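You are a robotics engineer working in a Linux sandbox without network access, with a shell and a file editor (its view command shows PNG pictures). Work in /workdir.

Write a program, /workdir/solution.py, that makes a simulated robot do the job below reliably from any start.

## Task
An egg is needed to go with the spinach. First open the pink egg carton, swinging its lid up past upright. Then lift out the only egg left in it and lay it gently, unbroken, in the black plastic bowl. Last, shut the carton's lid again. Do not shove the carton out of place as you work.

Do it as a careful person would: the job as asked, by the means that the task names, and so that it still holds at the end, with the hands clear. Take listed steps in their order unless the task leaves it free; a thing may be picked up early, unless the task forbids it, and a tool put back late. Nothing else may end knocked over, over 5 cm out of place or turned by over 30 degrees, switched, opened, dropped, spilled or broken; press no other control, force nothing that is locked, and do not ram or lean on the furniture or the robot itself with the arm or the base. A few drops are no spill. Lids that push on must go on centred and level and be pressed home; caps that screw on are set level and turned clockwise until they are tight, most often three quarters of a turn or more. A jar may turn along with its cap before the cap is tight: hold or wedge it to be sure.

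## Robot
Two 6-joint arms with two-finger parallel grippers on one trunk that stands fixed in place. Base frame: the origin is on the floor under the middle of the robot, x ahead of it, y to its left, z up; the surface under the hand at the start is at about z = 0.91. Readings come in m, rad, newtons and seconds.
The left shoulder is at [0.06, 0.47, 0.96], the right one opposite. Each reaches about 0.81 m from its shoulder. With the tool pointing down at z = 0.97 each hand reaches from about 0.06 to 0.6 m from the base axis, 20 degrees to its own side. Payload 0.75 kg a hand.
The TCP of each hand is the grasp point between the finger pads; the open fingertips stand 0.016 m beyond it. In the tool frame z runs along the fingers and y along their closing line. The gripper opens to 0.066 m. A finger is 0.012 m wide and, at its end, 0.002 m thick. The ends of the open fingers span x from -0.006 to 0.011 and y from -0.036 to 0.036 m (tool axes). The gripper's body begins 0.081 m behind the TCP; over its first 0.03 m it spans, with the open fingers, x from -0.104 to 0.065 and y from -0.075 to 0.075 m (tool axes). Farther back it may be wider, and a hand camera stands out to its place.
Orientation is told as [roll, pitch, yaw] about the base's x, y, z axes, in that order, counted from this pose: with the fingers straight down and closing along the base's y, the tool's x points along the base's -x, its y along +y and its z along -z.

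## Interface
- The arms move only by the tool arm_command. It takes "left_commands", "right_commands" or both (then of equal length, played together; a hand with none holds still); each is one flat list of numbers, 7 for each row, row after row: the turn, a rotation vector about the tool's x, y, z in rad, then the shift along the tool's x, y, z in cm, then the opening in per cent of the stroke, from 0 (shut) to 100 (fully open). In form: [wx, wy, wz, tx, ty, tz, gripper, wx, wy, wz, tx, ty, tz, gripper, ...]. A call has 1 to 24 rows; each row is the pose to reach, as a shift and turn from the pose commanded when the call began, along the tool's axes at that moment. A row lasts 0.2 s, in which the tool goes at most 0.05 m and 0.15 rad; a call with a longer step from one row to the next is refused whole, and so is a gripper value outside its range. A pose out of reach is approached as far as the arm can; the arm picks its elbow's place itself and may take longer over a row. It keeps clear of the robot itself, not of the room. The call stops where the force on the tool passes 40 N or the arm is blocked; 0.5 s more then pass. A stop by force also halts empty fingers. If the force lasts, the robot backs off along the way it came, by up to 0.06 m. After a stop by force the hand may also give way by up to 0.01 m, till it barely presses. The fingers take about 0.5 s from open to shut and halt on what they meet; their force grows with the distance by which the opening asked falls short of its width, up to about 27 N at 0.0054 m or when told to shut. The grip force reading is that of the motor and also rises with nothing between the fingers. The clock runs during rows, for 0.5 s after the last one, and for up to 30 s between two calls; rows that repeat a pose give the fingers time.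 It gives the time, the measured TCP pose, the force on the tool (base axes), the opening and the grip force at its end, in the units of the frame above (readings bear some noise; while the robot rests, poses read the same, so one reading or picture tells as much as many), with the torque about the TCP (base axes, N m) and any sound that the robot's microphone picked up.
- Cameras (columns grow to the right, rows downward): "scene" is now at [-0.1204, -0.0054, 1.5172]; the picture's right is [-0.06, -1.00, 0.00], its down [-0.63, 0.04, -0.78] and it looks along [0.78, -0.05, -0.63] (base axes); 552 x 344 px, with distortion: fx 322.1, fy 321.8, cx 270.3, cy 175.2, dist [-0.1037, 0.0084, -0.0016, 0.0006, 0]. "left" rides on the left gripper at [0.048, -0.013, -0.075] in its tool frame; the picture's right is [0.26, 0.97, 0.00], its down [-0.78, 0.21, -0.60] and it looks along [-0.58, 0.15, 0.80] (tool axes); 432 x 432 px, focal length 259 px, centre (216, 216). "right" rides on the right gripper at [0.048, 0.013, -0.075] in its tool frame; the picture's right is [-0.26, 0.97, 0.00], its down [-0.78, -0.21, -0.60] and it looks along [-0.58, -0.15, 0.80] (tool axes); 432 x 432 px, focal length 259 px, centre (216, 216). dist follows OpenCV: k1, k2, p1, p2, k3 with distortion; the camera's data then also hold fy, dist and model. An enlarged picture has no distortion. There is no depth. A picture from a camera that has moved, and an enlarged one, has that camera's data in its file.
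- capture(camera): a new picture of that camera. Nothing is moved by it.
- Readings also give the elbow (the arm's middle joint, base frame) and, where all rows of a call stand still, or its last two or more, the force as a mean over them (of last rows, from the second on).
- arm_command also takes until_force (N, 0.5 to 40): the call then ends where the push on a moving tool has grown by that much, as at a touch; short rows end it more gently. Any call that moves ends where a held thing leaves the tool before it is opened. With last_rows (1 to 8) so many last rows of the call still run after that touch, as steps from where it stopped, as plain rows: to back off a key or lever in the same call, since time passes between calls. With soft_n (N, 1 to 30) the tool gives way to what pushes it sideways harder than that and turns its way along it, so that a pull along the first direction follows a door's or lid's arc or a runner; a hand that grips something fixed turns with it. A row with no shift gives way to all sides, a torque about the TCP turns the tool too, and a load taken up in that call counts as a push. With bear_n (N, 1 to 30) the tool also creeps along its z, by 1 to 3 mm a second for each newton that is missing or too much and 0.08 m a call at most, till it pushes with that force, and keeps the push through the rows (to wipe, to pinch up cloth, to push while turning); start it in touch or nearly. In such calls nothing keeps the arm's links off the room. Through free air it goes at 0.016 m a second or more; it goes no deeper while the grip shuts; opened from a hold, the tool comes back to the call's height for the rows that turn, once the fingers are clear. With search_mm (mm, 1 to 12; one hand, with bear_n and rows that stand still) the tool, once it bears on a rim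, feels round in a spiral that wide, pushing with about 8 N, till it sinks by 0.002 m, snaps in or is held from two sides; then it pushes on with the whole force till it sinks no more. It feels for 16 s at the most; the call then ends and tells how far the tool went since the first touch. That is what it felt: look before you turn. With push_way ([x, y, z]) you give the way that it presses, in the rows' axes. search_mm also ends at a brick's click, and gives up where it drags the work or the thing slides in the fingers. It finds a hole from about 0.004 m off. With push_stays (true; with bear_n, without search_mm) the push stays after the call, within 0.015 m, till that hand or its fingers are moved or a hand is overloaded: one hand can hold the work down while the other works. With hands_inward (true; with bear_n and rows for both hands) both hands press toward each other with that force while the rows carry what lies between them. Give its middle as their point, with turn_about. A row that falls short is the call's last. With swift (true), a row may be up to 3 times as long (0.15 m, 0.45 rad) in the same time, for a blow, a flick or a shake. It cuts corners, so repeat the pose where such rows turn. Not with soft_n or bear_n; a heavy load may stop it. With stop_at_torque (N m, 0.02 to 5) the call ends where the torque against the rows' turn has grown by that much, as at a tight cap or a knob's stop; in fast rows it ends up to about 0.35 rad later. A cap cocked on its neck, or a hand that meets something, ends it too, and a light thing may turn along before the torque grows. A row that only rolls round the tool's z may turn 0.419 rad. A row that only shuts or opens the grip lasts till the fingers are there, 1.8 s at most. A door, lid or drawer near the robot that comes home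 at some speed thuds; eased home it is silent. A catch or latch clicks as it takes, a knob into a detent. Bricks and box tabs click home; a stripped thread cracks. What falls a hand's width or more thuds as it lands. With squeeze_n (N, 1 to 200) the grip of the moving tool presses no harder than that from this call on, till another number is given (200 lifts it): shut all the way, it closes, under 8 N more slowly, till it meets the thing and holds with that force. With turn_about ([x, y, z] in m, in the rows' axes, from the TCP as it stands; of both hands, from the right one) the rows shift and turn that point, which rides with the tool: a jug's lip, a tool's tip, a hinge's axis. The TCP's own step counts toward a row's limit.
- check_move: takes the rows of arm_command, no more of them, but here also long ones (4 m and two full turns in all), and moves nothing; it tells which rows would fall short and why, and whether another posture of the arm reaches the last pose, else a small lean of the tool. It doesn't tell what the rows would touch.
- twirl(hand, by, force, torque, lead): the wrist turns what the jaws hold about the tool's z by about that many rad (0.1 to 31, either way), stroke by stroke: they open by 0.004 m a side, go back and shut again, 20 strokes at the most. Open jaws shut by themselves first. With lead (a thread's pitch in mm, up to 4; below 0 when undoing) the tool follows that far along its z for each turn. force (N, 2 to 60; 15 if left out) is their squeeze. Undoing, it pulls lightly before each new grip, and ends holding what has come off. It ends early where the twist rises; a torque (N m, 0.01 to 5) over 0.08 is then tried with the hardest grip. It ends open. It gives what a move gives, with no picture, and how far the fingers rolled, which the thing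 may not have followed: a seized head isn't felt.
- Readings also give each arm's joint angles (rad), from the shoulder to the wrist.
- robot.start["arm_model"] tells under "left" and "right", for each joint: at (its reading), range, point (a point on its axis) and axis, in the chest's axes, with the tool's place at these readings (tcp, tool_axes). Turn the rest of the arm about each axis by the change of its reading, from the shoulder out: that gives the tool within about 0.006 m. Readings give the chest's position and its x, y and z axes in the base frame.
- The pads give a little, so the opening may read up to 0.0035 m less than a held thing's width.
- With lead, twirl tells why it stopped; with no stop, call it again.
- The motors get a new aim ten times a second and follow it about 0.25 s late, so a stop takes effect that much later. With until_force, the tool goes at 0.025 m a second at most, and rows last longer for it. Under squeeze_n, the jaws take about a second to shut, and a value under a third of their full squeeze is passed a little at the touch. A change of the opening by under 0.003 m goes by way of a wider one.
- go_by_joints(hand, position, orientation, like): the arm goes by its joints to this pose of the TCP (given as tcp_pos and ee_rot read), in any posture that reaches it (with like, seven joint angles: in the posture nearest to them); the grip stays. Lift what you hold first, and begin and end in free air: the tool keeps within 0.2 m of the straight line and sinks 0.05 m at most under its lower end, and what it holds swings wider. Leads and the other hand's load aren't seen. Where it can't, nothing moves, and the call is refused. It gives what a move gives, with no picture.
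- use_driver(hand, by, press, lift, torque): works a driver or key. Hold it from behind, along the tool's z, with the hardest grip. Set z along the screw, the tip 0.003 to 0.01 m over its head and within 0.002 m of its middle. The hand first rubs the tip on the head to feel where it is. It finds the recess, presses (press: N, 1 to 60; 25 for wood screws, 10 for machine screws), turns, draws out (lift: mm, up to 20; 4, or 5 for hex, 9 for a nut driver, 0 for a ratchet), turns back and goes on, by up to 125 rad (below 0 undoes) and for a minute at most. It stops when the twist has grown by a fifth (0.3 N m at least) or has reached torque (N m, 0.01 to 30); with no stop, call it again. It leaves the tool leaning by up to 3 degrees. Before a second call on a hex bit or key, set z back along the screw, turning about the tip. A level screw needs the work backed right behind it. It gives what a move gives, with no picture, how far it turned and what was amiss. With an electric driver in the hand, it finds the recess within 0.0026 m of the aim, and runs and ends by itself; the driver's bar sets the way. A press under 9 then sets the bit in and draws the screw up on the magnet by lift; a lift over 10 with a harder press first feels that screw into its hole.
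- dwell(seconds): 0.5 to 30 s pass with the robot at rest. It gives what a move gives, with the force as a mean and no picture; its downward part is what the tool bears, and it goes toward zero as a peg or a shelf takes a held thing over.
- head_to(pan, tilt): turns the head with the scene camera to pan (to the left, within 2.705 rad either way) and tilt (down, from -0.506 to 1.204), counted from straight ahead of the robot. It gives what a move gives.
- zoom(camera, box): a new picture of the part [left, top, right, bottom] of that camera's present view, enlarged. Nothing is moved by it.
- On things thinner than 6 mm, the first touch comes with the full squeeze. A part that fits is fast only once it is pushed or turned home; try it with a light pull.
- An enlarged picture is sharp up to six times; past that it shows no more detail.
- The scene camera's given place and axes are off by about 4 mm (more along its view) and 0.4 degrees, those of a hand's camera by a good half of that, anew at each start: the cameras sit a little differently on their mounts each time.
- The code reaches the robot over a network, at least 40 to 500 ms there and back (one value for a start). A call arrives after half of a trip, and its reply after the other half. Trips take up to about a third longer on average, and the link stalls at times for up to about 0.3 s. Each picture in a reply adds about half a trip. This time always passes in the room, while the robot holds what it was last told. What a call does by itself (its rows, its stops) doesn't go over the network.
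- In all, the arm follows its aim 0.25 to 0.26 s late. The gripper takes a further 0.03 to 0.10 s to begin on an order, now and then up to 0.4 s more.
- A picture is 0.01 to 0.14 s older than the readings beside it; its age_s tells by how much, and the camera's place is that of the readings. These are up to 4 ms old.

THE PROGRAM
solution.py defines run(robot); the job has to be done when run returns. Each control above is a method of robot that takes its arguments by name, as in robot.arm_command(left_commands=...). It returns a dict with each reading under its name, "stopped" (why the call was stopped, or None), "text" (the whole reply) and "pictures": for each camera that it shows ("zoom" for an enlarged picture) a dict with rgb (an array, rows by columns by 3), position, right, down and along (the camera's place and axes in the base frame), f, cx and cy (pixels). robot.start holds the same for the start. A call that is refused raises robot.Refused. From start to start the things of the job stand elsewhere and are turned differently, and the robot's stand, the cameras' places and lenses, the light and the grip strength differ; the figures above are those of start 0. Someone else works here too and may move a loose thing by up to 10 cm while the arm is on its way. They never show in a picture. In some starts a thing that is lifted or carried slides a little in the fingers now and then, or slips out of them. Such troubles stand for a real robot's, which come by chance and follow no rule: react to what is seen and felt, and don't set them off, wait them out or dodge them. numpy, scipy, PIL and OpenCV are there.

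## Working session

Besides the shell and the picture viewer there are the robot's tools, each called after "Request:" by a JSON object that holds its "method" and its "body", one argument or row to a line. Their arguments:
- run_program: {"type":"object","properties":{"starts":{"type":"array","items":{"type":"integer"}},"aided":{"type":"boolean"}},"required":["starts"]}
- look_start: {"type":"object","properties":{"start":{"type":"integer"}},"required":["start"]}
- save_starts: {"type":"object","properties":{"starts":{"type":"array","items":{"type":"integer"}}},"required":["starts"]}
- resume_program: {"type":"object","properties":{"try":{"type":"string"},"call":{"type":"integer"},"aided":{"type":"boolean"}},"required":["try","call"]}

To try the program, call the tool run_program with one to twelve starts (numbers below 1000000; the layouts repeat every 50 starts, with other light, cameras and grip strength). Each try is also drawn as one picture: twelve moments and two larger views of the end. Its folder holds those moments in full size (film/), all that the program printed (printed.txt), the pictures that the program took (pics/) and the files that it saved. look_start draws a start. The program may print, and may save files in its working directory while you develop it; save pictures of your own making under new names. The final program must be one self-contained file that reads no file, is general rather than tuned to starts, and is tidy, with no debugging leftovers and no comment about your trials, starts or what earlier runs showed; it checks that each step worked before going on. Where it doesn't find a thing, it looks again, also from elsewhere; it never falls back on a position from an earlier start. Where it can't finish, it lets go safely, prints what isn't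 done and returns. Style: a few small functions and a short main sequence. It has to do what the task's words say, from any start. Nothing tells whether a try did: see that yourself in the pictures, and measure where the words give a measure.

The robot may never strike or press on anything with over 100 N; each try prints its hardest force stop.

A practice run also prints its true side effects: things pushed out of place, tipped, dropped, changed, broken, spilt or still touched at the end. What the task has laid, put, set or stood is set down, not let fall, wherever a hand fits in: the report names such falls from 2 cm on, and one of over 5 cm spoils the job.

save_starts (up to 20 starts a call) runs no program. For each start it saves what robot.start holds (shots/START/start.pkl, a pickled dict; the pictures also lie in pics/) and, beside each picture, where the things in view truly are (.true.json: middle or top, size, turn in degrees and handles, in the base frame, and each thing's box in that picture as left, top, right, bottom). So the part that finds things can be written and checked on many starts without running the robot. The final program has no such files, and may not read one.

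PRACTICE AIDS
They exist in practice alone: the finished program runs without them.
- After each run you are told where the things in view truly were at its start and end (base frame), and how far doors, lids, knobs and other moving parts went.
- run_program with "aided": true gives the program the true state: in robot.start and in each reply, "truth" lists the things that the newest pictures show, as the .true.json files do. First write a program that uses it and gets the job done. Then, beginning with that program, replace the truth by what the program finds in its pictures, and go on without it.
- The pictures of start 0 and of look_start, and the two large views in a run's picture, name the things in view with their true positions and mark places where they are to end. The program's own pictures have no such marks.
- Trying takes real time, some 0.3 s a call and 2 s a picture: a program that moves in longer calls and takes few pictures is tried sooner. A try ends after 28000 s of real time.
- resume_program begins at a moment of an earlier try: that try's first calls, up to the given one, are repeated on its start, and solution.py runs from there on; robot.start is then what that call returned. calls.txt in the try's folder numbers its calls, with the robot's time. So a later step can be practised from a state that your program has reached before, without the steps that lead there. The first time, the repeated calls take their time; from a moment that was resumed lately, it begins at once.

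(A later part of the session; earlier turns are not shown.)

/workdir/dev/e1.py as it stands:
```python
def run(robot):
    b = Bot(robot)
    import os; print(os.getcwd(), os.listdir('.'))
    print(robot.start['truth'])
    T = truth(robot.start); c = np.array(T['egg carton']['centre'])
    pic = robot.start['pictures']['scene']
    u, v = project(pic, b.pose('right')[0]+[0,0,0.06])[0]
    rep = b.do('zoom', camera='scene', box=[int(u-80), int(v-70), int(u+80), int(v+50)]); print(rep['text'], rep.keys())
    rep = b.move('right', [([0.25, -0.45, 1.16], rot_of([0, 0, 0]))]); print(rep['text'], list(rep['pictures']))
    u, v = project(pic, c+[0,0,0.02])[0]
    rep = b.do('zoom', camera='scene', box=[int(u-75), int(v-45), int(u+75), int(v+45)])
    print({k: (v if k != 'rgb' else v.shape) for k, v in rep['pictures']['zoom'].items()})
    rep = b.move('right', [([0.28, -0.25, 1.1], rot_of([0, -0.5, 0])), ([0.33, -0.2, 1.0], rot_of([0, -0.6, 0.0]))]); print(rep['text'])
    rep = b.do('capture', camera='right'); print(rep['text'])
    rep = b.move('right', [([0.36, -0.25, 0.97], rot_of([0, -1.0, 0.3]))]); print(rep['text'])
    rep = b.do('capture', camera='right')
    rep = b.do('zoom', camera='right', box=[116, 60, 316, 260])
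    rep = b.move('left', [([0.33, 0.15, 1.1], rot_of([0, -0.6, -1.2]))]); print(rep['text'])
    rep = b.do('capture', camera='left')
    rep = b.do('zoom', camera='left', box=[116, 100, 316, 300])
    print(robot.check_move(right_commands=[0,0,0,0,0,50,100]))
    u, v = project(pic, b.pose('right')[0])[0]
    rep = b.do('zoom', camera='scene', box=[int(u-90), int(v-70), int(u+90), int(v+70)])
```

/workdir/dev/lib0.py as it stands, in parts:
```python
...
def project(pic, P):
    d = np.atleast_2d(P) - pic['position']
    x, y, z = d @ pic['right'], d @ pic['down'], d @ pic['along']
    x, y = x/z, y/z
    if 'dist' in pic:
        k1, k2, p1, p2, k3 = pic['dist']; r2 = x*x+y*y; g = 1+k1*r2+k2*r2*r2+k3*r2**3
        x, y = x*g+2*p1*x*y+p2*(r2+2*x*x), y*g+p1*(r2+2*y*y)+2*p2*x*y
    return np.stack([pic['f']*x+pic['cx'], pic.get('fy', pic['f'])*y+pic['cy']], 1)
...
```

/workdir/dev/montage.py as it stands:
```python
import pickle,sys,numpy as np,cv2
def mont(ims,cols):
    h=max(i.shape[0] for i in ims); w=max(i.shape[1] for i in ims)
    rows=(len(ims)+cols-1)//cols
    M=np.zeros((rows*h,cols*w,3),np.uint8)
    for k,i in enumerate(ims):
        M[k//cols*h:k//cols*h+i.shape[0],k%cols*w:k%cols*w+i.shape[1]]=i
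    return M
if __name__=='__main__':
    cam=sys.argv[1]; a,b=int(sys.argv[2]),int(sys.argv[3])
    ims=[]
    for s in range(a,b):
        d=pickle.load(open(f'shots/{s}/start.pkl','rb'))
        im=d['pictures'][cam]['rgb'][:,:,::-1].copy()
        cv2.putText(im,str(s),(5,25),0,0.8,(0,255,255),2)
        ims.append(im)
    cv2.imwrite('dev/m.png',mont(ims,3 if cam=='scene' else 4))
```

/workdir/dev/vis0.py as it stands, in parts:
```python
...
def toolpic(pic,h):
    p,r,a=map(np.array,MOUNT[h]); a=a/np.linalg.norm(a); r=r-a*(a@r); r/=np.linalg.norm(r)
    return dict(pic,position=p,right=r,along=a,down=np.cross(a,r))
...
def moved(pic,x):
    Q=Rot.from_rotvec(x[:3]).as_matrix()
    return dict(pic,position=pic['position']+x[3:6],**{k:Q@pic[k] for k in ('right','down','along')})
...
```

View /workdir/dev/m.png

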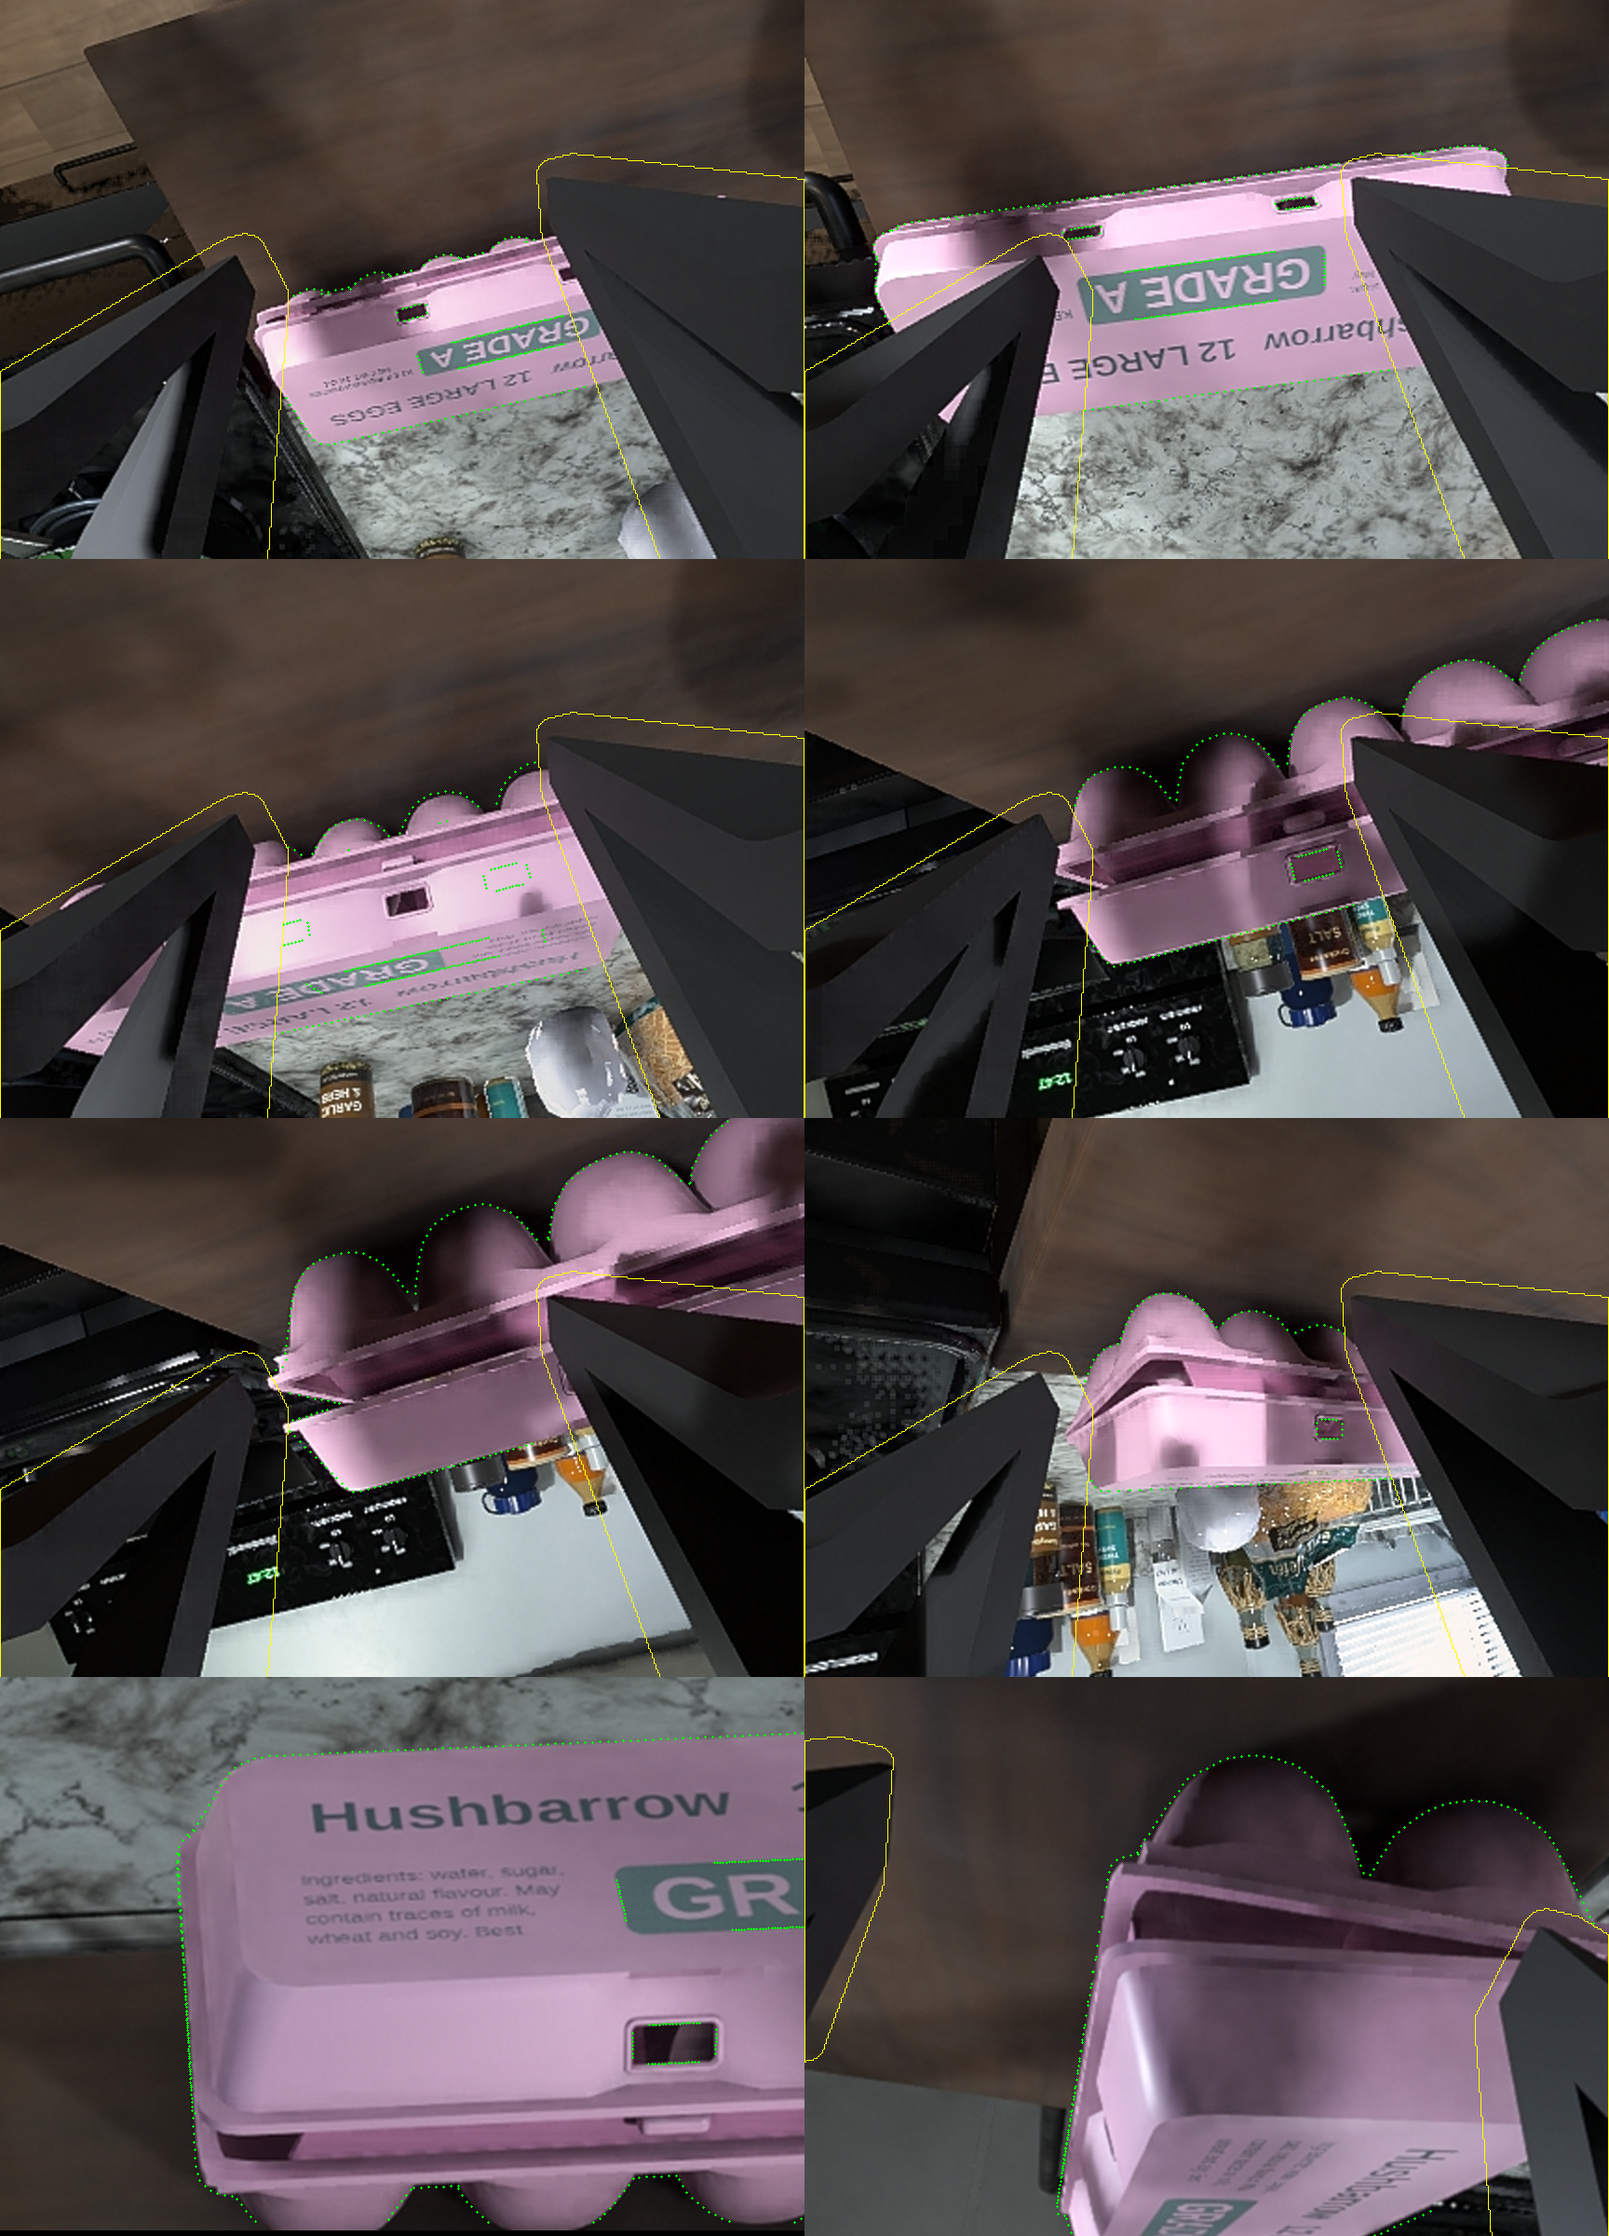

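```bash
cd /workdir; cat >> dev/vis0.py <<'E'
def fk(M,q,chest=np.array([0,0,.96]),frames=False):
    R=np.eye(3); t=np.zeros(3); F=[]
    for at,pt,ax,a in zip(M['at'],M['point'],M['axis'],q):
        pt,ax=np.array(pt),np.array(ax)
        F.append((R@pt+t+chest,R@ax))
        Q=Rot.from_rotvec(ax*(a-at)).as_matrix()
        t=t+R@(pt-Q@pt); R=R@Q
    P,Q=R@np.array(M['tcp'])+t+chest,R@np.array(M['tool_axes']).T
    return (P,Q,F) if frames else (P,Q)
def camR(p): return np.stack([p[k] for k in('right','down','along')],1)
E
cat > dev/kin1.py <<'E'
import sys,pickle; sys.path.insert(0,'/workdir/dev')
from vis0 import *
from scipy.optimize import least_squares
L=[l for l in pickle.load(open('runs/004_start0/log.pkl','rb')) if l['tag']!='shut']
S,X=pickle.load(open('dev/fit0.pkl','rb'))
M=pickle.load(open('shots/0/start.pkl','rb'))['arm_model']['right']
D=[(l,x) for k,(l,x) in enumerate(zip(L,X)) if l['cam']=='right' and k!=5]
J=[0,1,3,4,5,6]
for l,x in D:
    r=l['read']; P,Q,F=fk(M,r['right_joint angles'],frames=True)
    c=l['pic']['position']
    Jm=np.array([np.r_[F[j][1],np.cross(F[j][1],c-F[j][0])] for j in J]).T
    com=P-0.11*Q[:,2]
    tq=[np.cross(com-F[j][0],[0,0,-1])@F[j][1] for j in J]
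    print(np.round((P-r['right_tcp_pos'])*1000,1),np.round(r['right_joint angles'],2)[J],'dq',np.round(np.degrees(np.linalg.solve(Jm,x)),2),np.round(tq,3))
def res(z,mode):
    out=[]
    for l,x in D:
        r=l['read']; P,Q,F=fk(M,r['right_joint angles'],frames=True); c=l['pic']['position']
        Jm=np.array([np.r_[F[j][1],np.cross(F[j][1],c-F[j][0])] for j in J]).T
        com=P-0.11*Q[:,2]
        tq=np.array([np.cross(com-F[j][0],[0,0,-1])@F[j][1] for j in J])
        dq=z[:6]+(z[12:18]*tq if mode>0 else 0)
        e=Jm@dq+np.r_[Q@z[6:9],Q@z[9:12]]-x
        out.append(e/np.array([.004]*3+[.001]*3))
    return np.r_[np.ravel(out),z[:6]/.05,z[6:9]/.005,z[9:12]/.002,z[12:]/.5]
for mode in (0,1):
    s=least_squares(res,np.zeros(18),args=(mode,))
    print(np.round(np.degrees(s.x[:9]),2),np.round(s.x[9:12]*1000,1),np.round(s.x[12:],3))
    print(np.round(s.fun[:6*len(D)].reshape(-1,6)*np.array([.004*57.3]*3+[1]*3),1))
E
python3 dev/kin1.py
```

```text
[-0.3  0.   0.2] [0.82 0.   1.35 0.   1.8  0.81] dq [-0.13 -1.56  0.92  3.96 -2.39  0.2 ] [ 0.     0.353  0.291 -0.    -0.001  0.   ]
[-0.5  0.4 -0.6] [0.7  0.37 0.91 0.14 1.99 0.75] dq [-0.6  -1.64  1.74  4.36 -2.77  0.01] [ 0.     0.44   0.276 -0.011 -0.011  0.   ]
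[ 0.1 -0.1  0.3] [0.66 0.6  0.56 0.17 2.19 0.63] dq [-0.84 -2.92  4.78  4.65 -4.27 -0.17] [ 0.     0.475  0.256 -0.011 -0.018  0.   ]
[-0.5  0.2  0.5] [0.62 0.1  1.53 0.01 1.56 0.6 ] dq [-0.57 -2.1   1.79  4.13 -2.5  -0.66] [ 0.     0.385  0.296 -0.001 -0.004  0.   ]
[0.  0.3 0.2] [ 0.88  0.47  0.89 -0.01  1.75  0.61] dq [-0.32 -2.3   3.02  4.26 -3.68  0.2 ] [ 0.     0.485  0.296  0.001  0.003 -0.   ]
[-0.  -0.5  0.1] [ 1.04 -0.08  1.91 -0.43  1.01  1.03] dq [ 0.65 -2.15  1.74  3.6  -2.66  0.22] [ 0.     0.354  0.318  0.031  0.022 -0.   ]
[ 0.2 -0.3 -0.2] [ 1.04 -0.23  2.3  -0.96  0.85  1.61] dq [ 0.51 -2.17  1.57  4.51 -2.6  -1.07] [ 0.     0.287  0.297  0.049 -0.002 -0.   ]
[-0.2  0.1  0.4] [ 0.97 -0.22  2.4  -1.3   0.77  1.91] dq [ 0.9  -2.02  1.5   4.94 -2.15 -1.18] [ 0.     0.28   0.289  0.05  -0.022 -0.   ]
[-0.3 -0.1  0.1] [ 0.25 -0.48  2.37  0.41  0.78 -0.78] dq [-2.15 -2.99  2.2   4.29 -1.84 -2.57] [ 0.     0.24   0.327 -0.024  0.036 -0.   ]
[ 0.2 -0.1  0.8] [ 0.06 -0.12  1.77  0.3   1.4  -1.27] dq [-2.35 -1.99  2.17  3.73 -2.47 -2.14] [ 0.     0.332  0.308 -0.026  0.008 -0.   ]
[ 0.2 -0.1  0.4] [ 0.38 -0.27  1.64 -0.01  1.79 -0.03] dq [-1.34 -1.58  0.67  3.86 -1.61 -1.27] [ 0.     0.269  0.292  0.001 -0.002  0.   ]
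[-0.72 -1.01  1.18  3.43 -3.19 -0.64 -0.44  0.37  0.  ] [ 5.6  0.5 -4.8] [0. 0. 0. 0. 0. 0.]
[[ 0.1  0.   0.1  0.4 -0.1 -0.3]
 [ 0.1 -0.5  0.1 -0.2  0.7  2.5]
 [-0.1 -0.8  0.1  0.2  1.8  5.1]
 [-0.  -0.2 -0.2  0.8  2.   0.1]
 [-0.2 -0.2  0.3  1.5 -0.9  2.5]
 [-0.2  0.3 -0.2  2.6 -1.7 -2.3]
 [-0.1 -0.  -0.3  0.5 -0.2 -3.8]
 [-0.   0.   0.1  1.  -1.3 -4.4]
 [-0.2  0.8 -0.2  1.3  1.5 -1. ]
 [-0.4  0.2  0.2  2.9  2.7  2.4]
 [ 0.  -0.1 -0.1 -1.2  2.1 -1. ]]
[-0.79 -2.29  2.51  3.4  -3.17 -0.71 -0.56  0.4  -0.01] [ 6.1  0.9 -4.8] [-0.     0.057 -0.073 -0.004 -0.108 -0.   ]
[[ 0.2  0.   0.1 -0.2 -0.5  0. ]
 [-0.  -0.1  0.1  0.   0.9  0.8]
 [-0.4 -0.3  0.1  0.8  2.2  2.4]
 [ 0.  -0.1 -0.2  0.4  1.7 -0. ]
 [-0.4  0.1  0.3  1.9 -0.3 -0.2]
 [ 0.   0.2 -0.   2.5 -1.5 -1.6]
 [ 0.1 -0.2 -0.2  0.2 -0.6 -2.7]
 [ 0.1 -0.1  0.1  0.7 -2.1 -3.4]
 [-0.   0.1 -0.2  0.9  1.1  1. ]
 [-0.4  0.1  0.2  2.   1.9  3.2]
 [ 0.2 -0.3 -0.1 -3.3  1.3  0.2]]
```

```bash
cd /workdir; cat > dev/fing.py <<'E'
import sys,pickle; sys.path.insert(0,'/workdir/dev')
from vis0 import *
L=pickle.load(open('runs/004_start0/log.pkl','rb'))
def grad(rgb):
    f=np.sqrt(cv2.GaussianBlur(rgb.astype(np.float32),(0,0),.7)+8)
    return np.sqrt((cv2.Sobel(f,-1,1,0)**2+cv2.Sobel(f,-1,0,1)**2).sum(2))
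G=np.median([grad(l['pic']['rgb']) for l in L[:12]],0)
A=np.mean([l['pic']['rgb'] for l in L[:12]],0)
im=np.hstack([np.clip(G*25,0,255)[...,None].repeat(3,2),np.clip(A*1.8,0,255)[:,:,::-1]]).astype(np.uint8)[100:]
im=cv2.resize(im,None,fx=2.3,fy=2.3,interpolation=cv2.INTER_CUBIC)
cv2.imwrite('dev/m.png',im)
E
python3 dev/fing.py
```

```text
(no output)
```

View /workdir/dev/m.png

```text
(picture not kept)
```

```bash
cd /workdir; cat > dev/fing2.py <<'E'
import sys,pickle; sys.path.insert(0,'/workdir/dev')
from vis0 import *
from montage import mont
from scipy.optimize import least_squares, minimize
d0=pickle.load(open('shots/0/start.pkl','rb'))
tp=toolpic(d0['pictures']['right'],'right')
obs={-1:dict(A=(126.5,187),B=(137,206),H=(115.6,228.7),far=(91.3,432),near=(13,275),out=(0,255),h1=(21.7,325),h2=(65.6,432)),
      1:dict(A=(294.3,145.2),B=(295.2,169.6),H=(314,184.3),far=(408.7,395.7),near=(393.5,199),out=(431.7,161.3),h1=(412,259.6),h2=(431.7,401))}
def back(p,u,y):
    r=p['along']+p['right']*(u[0]-p['cx'])/p['f']+p['down']*(u[1]-p['cy'])/p['f']
    return p['position']+r*(y-p['position'][1])/r[1]
for dy in (0,.001,.002):
  p=moved(tp,np.array([0,0,0,0,dy,0]))
  print(dy)
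  for k in obs[1]: print(' ',k,[np.round(back(p,obs[s][k],s*.033)*1000,1) for s in (-1,1)])
E
python3 dev/fing2.py
```

```text
0
  A [array([  8.1, -33. ,  11.2]), array([ 2.6, 33. , 24. ])]
  B [array([ -1.1, -33. ,  11.3]), array([-9.7, 33. , 26.6])]
  H [array([  3.8, -33. ,  -8.8]), array([-0.8, 33. , -1.3])]
  far [array([-16.1, -33. , -57.2]), array([-13.7,  33. , -56.6])]
  near [array([ 21.4, -33. , -43. ]), array([ 21.1,  33. , -42.8])]
  out [array([ 25.7, -33. , -41.9]), array([ 30. ,  33. , -48.3])]
  h1 [array([ 14. , -33. , -48.7]), array([ 14.8,  33. , -49.2])]
  h2 [array([ -7.9, -33. , -59.2]), array([ -5.2,  33. , -60.1])]
0.001
  A [array([  7.3, -33. ,  13.1]), array([ 4.8, 33. , 19.1])]
  B [array([ -2.2, -33. ,  13.2]), array([-6.8, 33. , 21.5])]
  H [array([  2.9, -33. ,  -7.4]), array([ 1.7, 33. , -5. ])]
  far [array([-17.5, -33. , -56.8]), array([-10.6,  33. , -57.6])]
  near [array([ 20.8, -33. , -42.3]), array([ 22.5,  33. , -44.4])]
  out [array([ 25.2, -33. , -41.2]), array([ 30.9,  33. , -49.6])]
  h1 [array([ 13.3, -33. , -48.1]), array([ 16.5,  33. , -50.4])]
  h2 [array([ -9.1, -33. , -58.8]), array([ -2.6,  33. , -60.8])]
0.002
  A [array([  6.4, -33. ,  14.9]), array([ 7.1, 33. , 14.1])]
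  B [array([ -3.2, -33. ,  15.1]), array([-4. , 33. , 16.4])]
  H [array([  1.9, -33. ,  -6. ]), array([ 4.1, 33. , -8.6])]
  far [array([-18.9, -33. , -56.5]), array([ -7.5,  33. , -58.5])]
  near [array([ 20.2, -33. , -41.6]), array([ 23.8,  33. , -46. ])]
  out [array([ 24.7, -33. , -40.4]), array([ 31.8,  33. , -50.9])]
  h1 [array([ 12.6, -33. , -47.6]), array([ 18.1,  33. , -51.7])]
  h2 [array([-10.3, -33. , -58.5]), array([  0.1,  33. , -61.6])]
```

```bash
cd /workdir; cat > dev/fing3.py <<'E'
import sys,pickle,itertools; sys.path.insert(0,'/workdir/dev')
from vis0 import *
from montage import mont
from scipy.optimize import least_squares
# per finger: Ax Az Bx Bz Hx Hz farx nearx h1x h2x  o1x o1y o2x o2y
P0=np.array([[7,14,-3,15,2.5,-7,-16,20.5,13,-8,7,2,15,16],[6,15,-4,16,3,-7,-11,22,16,-3,7,2,15,16]])/1000
def lines(P,gap=.066):
    out=[]
    for s,p in zip((-1,1),P):
        y=s*gap/2; A=(p[0],y,p[1]); B=(p[2],y,p[3]); H=(p[4],y,p[5])
        out+=[(A,B),(B,(p[6],y,-.055)),(A,(p[7],y,-.042)),(H,(p[8],y,-.048)),(H,(p[9],y,-.058)),((p[10],y+s*p[11],.012),(p[12],y+s*p[13],-.025))]
    return np.array(out)
T=np.linspace(.08,.92,14)
def samp(P,gap): 
    Ls=lines(P,gap); return (Ls[:,None,0]*(1-T[:,None])+Ls[:,None,1]*T[:,None]).reshape(-1,3), np.repeat(Ls[:,1]-Ls[:,0],len(T),0)
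def feat(rgb): return np.sqrt(cv2.GaussianBlur(rgb.astype(np.float32),(0,0),.7)+8)
def prof(F,U,N,s):
    P=U[:,None]+s[None,:,None]*N[:,None]-.5
    v=np.stack([map_coordinates(F[...,c],[P[...,1],P[...,0]],order=1,mode='nearest') for c in range(3)],-1)
    return np.linalg.norm(v[:,2:]-v[:,:-2],axis=2)
views=[]
for s in range(20):
    d=pickle.load(open(f'shots/{s}/start.pkl','rb'))
    for h in ('right','left'):
        p=toolpic(d['pictures'][h],h); F=feat(p['rgb'])
        X,D=samp(P0,.066); U=project(p,X); t=project(p,X+D*.01)-U; N=np.stack([t[:,1],-t[:,0]],1); N/=np.linalg.norm(N,axis=1)[:,None]
        Jn=np.stack([((project(p,X-e*1e-4)-U)*N).sum(1)/1e-4 for e in np.eye(3)],1)
        ss=np.arange(-40.5,40.6,.5); g=np.minimum(prof(F,U,N,ss),1.); g=gaussian_filter(g,(0,2))
        grid=np.array(list(itertools.product(np.arange(-7,7.1,.5),repeat=3)))/1000
        k=np.clip(np.round((grid@Jn.T+40)*2).astype(int),0,160)
        sc=g[np.arange(len(U)),k].mean(1); x=np.r_[0,0,0,grid[sc.argmax()]]
        views.append(dict(p=p,F=F,x=x,s=s,h=h,gap=.066))
P=P0.copy()
for it,rng in enumerate([6,5,4,3,3,2,2,2,1.5,1.5]):
    n=28+6*len(views); A=np.zeros((n,n)); b=np.zeros(n); rs=[]
    for k,v in enumerate(views):
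        p=moved(v['p'],v['x']); X,D=samp(P,v['gap']); U=project(p,X); t=project(p,X+D*.01)-U; N=np.stack([t[:,1],-t[:,0]],1); N/=np.linalg.norm(N,axis=1)[:,None]
        ss=np.arange(-rng-.5,rng+.6,.5); g=prof(v['F'],U,N,ss); ss=ss[1:-1]
        best=g.max(1); w=np.clip(g-.7*best[:,None],0,None)*(abs(ss[None]-ss[g.argmax(1)][:,None])<=1.5); r=-(w*ss).sum(1)/(w.sum(1)+1e-9)
        ok=(best>.25)&(U>2).all(1)&(U<430).all(1); J=np.zeros((len(r),n))
        for a in range(6):
            d=np.zeros(6); d[a]=1e-4; J[:,28+6*k+a]=((project(moved(v['p'],v['x']+d),X)-U)*N).sum(1)/1e-4
        for a in range(28):
            d=np.zeros(28); d[a]=1e-4; J[:,a]=((project(p,samp(P+d.reshape(2,14),v['gap'])[0])-U)*N).sum(1)/1e-4
        w=ok/(1+(r/max(.5,rng/3))**2); A+=J.T@(J*w[:,None]); b-=J.T@(w*r); rs.append(np.median(abs(r[ok])))
        sg=np.array([.004]*3+[.002]*3); ii=28+6*k+np.arange(6); A[ii,ii]+=1/sg**2; b[ii]-=v['x']/sg**2
    ii=np.arange(28); A[ii,ii]+=1/.004**2; b[ii]-=(P-P0).ravel()/.004**2
    d=np.linalg.solve(A,b); P+=d[:28].reshape(2,14)
    for k,v in enumerate(views): v['x']+=d[28+6*k:34+6*k]
print(np.round(rs,2)); print(np.round(P*1000,1))
X=np.array([v['x'] for v in views])*np.array([57.3]*3+[1000]*3)
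for v,x in list(zip(views,X))[:12]: print(v['s'],v['h'],np.round(x,2))
print('mean R',np.round(X[::2].mean(0),2),'mean L',np.round(X[1::2].mean(0),2),'sd',np.round(X.std(0),2))
pickle.dump(P,open('dev/fingP.pkl','wb'))
ims=[]
for v in views[:6]:
    im=cv2.resize((np.sqrt(v['p']['rgb'][:,:,::-1]/255.)*255).astype(np.uint8),None,fx=2,fy=2,interpolation=cv2.INTER_CUBIC)
    for u in project(moved(v['p'],v['x']),samp(P,.066)[0]): cv2.circle(im,tuple((u*2).astype(int)),1,(0,255,0),-1)
    ims.append(im[230:])
cv2.imwrite('dev/m.png',mont(ims[:4],2))
E
python3 dev/fing3.py
```

```text
[0.25 0.88 0.29 0.37 0.2  0.57 0.32 0.44 0.21 0.46 0.18 0.72 0.19 0.42
 0.19 0.34 0.25 1.   0.23 0.51 0.41 0.54 0.18 0.35 0.31 0.37 0.26 1.17
 0.13 0.99 0.39 0.5  0.27 0.53 0.19 0.42 0.28 0.74 0.21 0.52]
[[  8.4  15.9  -1.5  16.2   4.5  -6.1 -14.2  22.5  15.9  -6.4  11.   -2.9
   20.    7.6]
 [  9.6  17.5  -2.9  17.7   4.3  -5.4 -11.   23.   16.7  -3.   11.1  -3.2
   19.7   9.3]]
0 right [-0.96  0.01  0.06  1.87  0.17  0.06]
0 left [ 0.26 -0.13 -0.48  3.57 -1.42 -2.06]
1 right [-0.62 -0.27 -0.   -1.8  -1.23  2.93]
1 left [ 0.97  0.13 -0.29 -1.58  5.05  1.44]
2 right [-0.54 -0.24  0.16 -0.38 -1.76 -0.11]
2 left [ 0.84  0.12  0.09 -2.38  3.77 -0.58]
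3 right [-0.61 -0.19  0.21  0.06 -2.14 -1.61]
3 left [ 1.05  0.14 -0.23  0.06  1.98 -1.69]
4 right [-0.23 -0.31  0.1  -1.49 -3.86  0.98]
4 left [ 0.97  0.17 -0.11 -1.73  2.47 -0.54]
5 right [-0.7  -0.04  0.1   0.42 -0.34 -0.84]
5 left [ 0.43  0.1   0.24  0.55  3.09 -3.28]
mean R [-0.65 -0.14  0.18  0.14 -1.59 -0.68] mean L [ 0.81  0.14 -0.21 -0.61  1.99  0.59] sd [0.79 0.18 0.26 2.07 2.38 2.39]
```

View /workdir/dev/m.png

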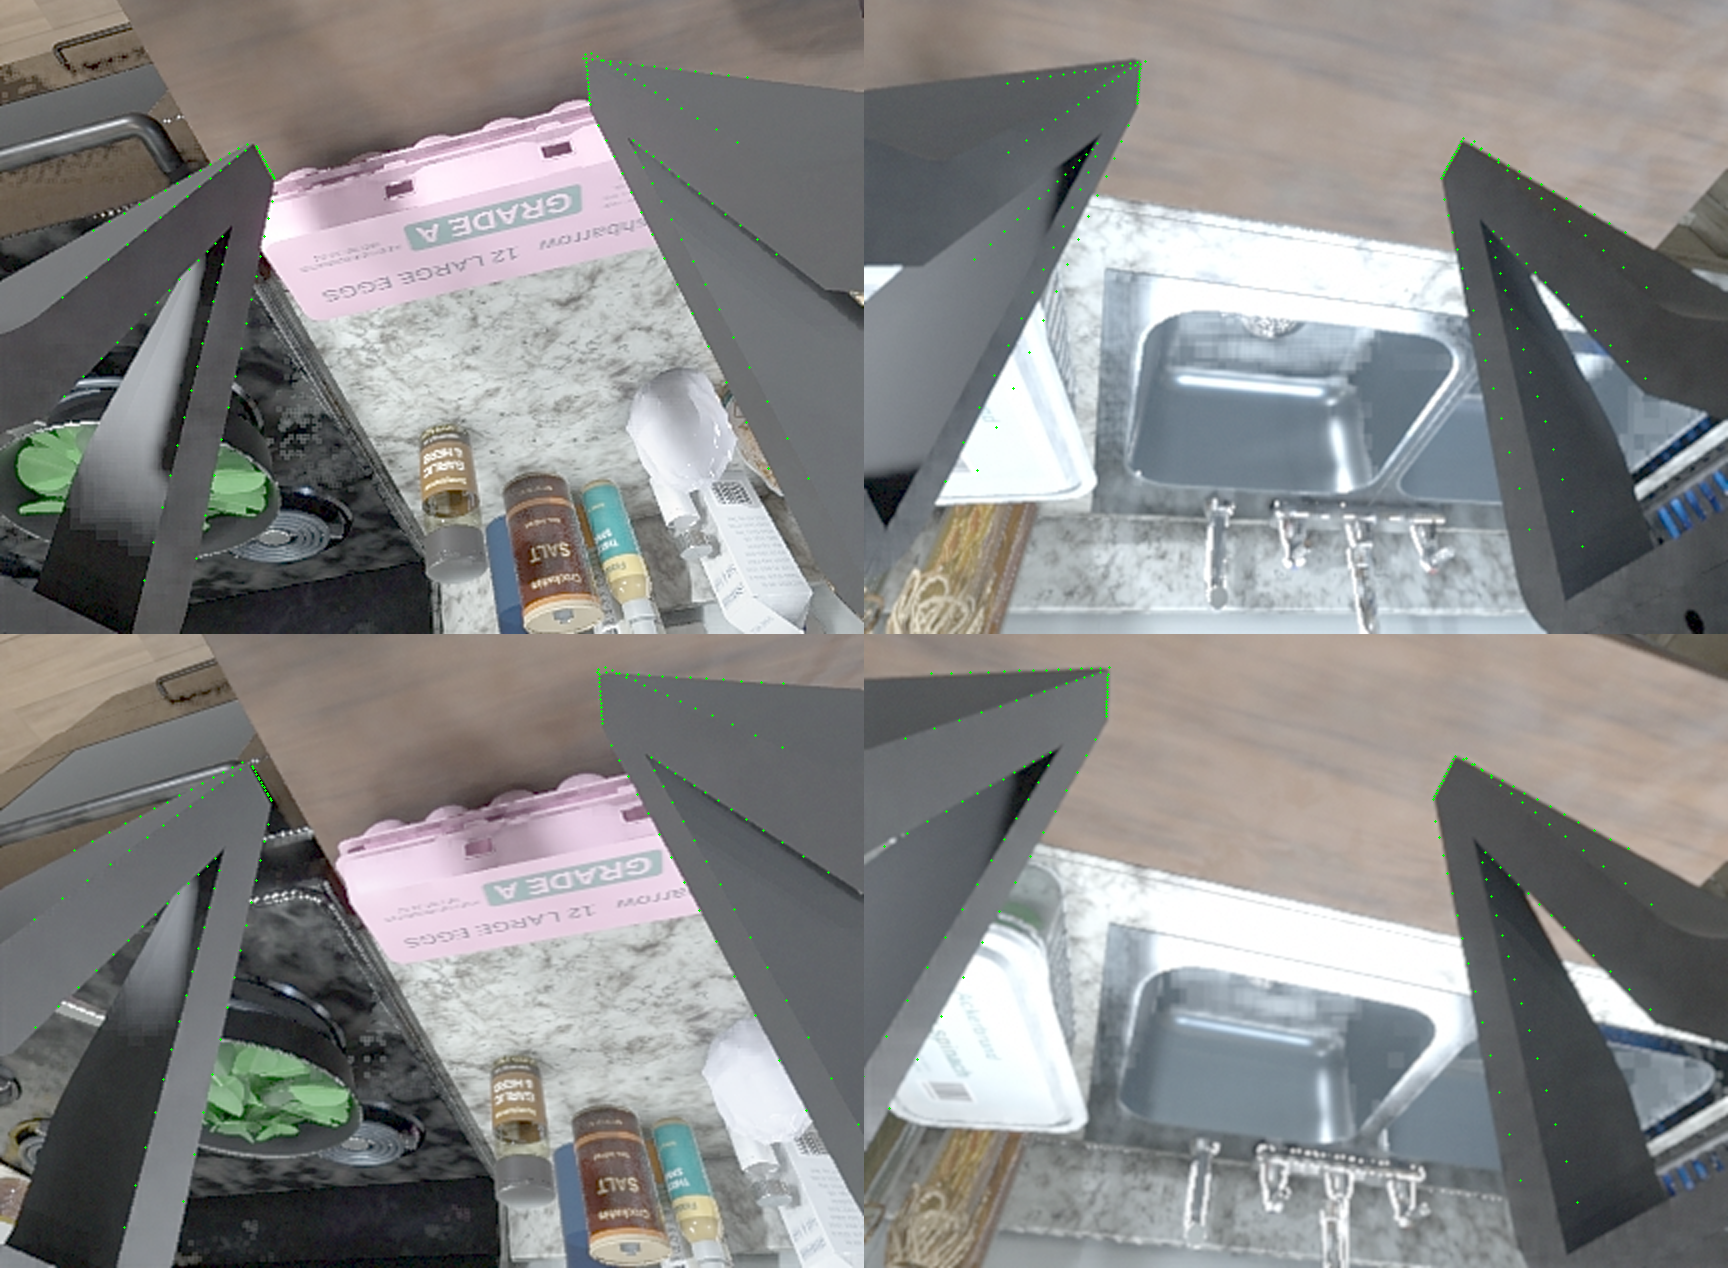

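```bash
cd /workdir; python3 - <<'E'
import re
s=open('dev/fing3.py').read()
a=s.index('# per finger'); b=s.index('T=np.linspace')
s=s[:a]+'''# points (x, y beyond the gap, z): A B H far near h1 h2 o1 o2
P0=np.array([[6.7,0,15],[-3.6,0,15.7],[3,1,-7],[-13,3.5,-55],[22,2.5,-42],[15,3,-48],[-5,3.5,-58],[7.5,2.5,12],[18,14,-25]])/1000
def lines(P,gap=.066):
    out=[]
    for s in (-1,1):
        A,B,H,far,near,h1,h2,o1,o2=(P+[0,gap/2,0])*[1,s,1]
        out+=[(A,B),(B,far),(A,near),(H,h1),(H,h2),(o1,o2)]
    return np.array(out)
'''+s[b:]
s=s.replace('28','27').replace('34+6','33+6').replace('reshape(2,14)','reshape(9,3)')
s=s.replace("ii=np.arange(27); A[ii,ii]+=1/.004**2; b[ii]-=(P-P0).ravel()/.004**2","ii=np.arange(27); sg=np.full((9,3),.005); sg[3:,2]=1e-5; sg[:2,1]=1e-5; sg=sg.ravel(); A[ii,ii]+=1/sg**2; b[ii]-=(P-P0).ravel()/sg**2")
s=s.replace('P0.copy()','P0.copy()').replace("[6,5,4,3,3,2,2,2,1.5,1.5]","[8,8,6,6,5,4,3,3,2,2,2,1.5,1.5]")
s=s.replace("def lines(P","import os\nif len(sys.argv)>1: P0=pickle.load(open('dev/fingP.pkl','rb'))\ndef lines(P")
open('dev/fing4.py','w').write(s)
E
python3 dev/fing4.py | head -14; python3 dev/fing4.py again
```

```text
[0.24 0.19 1.05 0.23 0.22 0.17 0.27 0.18 0.34 0.18 0.29 0.18 0.87 0.15
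 0.24 0.19 0.27 0.2  0.2  0.16 0.52 0.23 0.16 0.18 0.22 0.16 1.11 0.89
 0.22 0.36 0.28 0.21 0.91 0.19 0.24 0.15 0.26 0.22 0.2  0.23]
[[  8.6   0.   16.3]
 [ -1.3  -0.   16.4]
 [  2.1   1.9  -1.3]
 [-25.3   6.4 -55. ]
 [ 19.7   6.4 -42. ]
 [ 11.8   6.3 -48. ]
 [-12.9   5.2 -58. ]
 [  9.6   3.2  12. ]
 [ 17.3  18.5 -25. ]]
0 right [-0.17 -0.02 -0.04  2.39  1.86  0.75]
0 left [ 0.26  0.05 -0.23  4.03 -1.02 -3.06]
[0.18 0.15 0.15 0.21 0.17 0.13 0.23 0.17 0.21 0.18 0.23 0.18 0.17 0.15
 0.18 0.14 0.19 0.24 0.14 0.13 0.35 0.2  0.13 0.15 0.23 0.18 0.2  0.18
 0.19 0.15 0.25 0.21 0.24 0.19 0.16 0.13 0.17 0.28 0.18 0.17]
[[  8.2   0.   16.6]
 [ -1.8  -0.   16.7]
 [  1.7   2.   -1.2]
 [-27.    6.9 -55. ]
 [ 19.    7.1 -42. ]
 [ 11.    6.8 -48. ]
 [-17.8   7.  -58. ]
 [  9.1   3.7  12. ]
 [ 16.7  19.3 -25. ]]
0 right [-0.12 -0.06 -0.07  2.02  1.93  1.07]
0 left [ 0.2   0.04 -0.21  3.65 -1.12 -2.78]
1 right [-0.04 -0.08 -0.11 -2.32  0.12  3.71]
1 left [ 0.06  0.04 -0.1  -1.36  3.67  1.03]
2 right [ 0.02 -0.1   0.08 -0.78 -0.4   0.62]
2 left [-0.06  0.04  0.07 -3.09  1.62  1.08]
3 right [-0.1  -0.07  0.09 -0.27 -0.94 -1.16]
3 left [-0.13  0.02 -0.02  0.47 -0.06 -2.19]
4 right [ 0.   -0.07 -0.04 -2.03 -3.19  1.24]
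4 left [-0.01  0.12  0.09 -1.55  0.72 -1.32]
5 right [ 0.03  0.03 -0.05  0.32  1.23 -0.38]
5 left [-0.36  0.03  0.33 -0.25  0.99 -0.13]
mean R [-0.06 -0.05  0.07 -0.09 -0.24 -0.15] mean L [-0.02  0.05 -0.04  0.17  0.68  0.13] sd [0.14 0.08 0.14 2.07 1.44 2.07]
```

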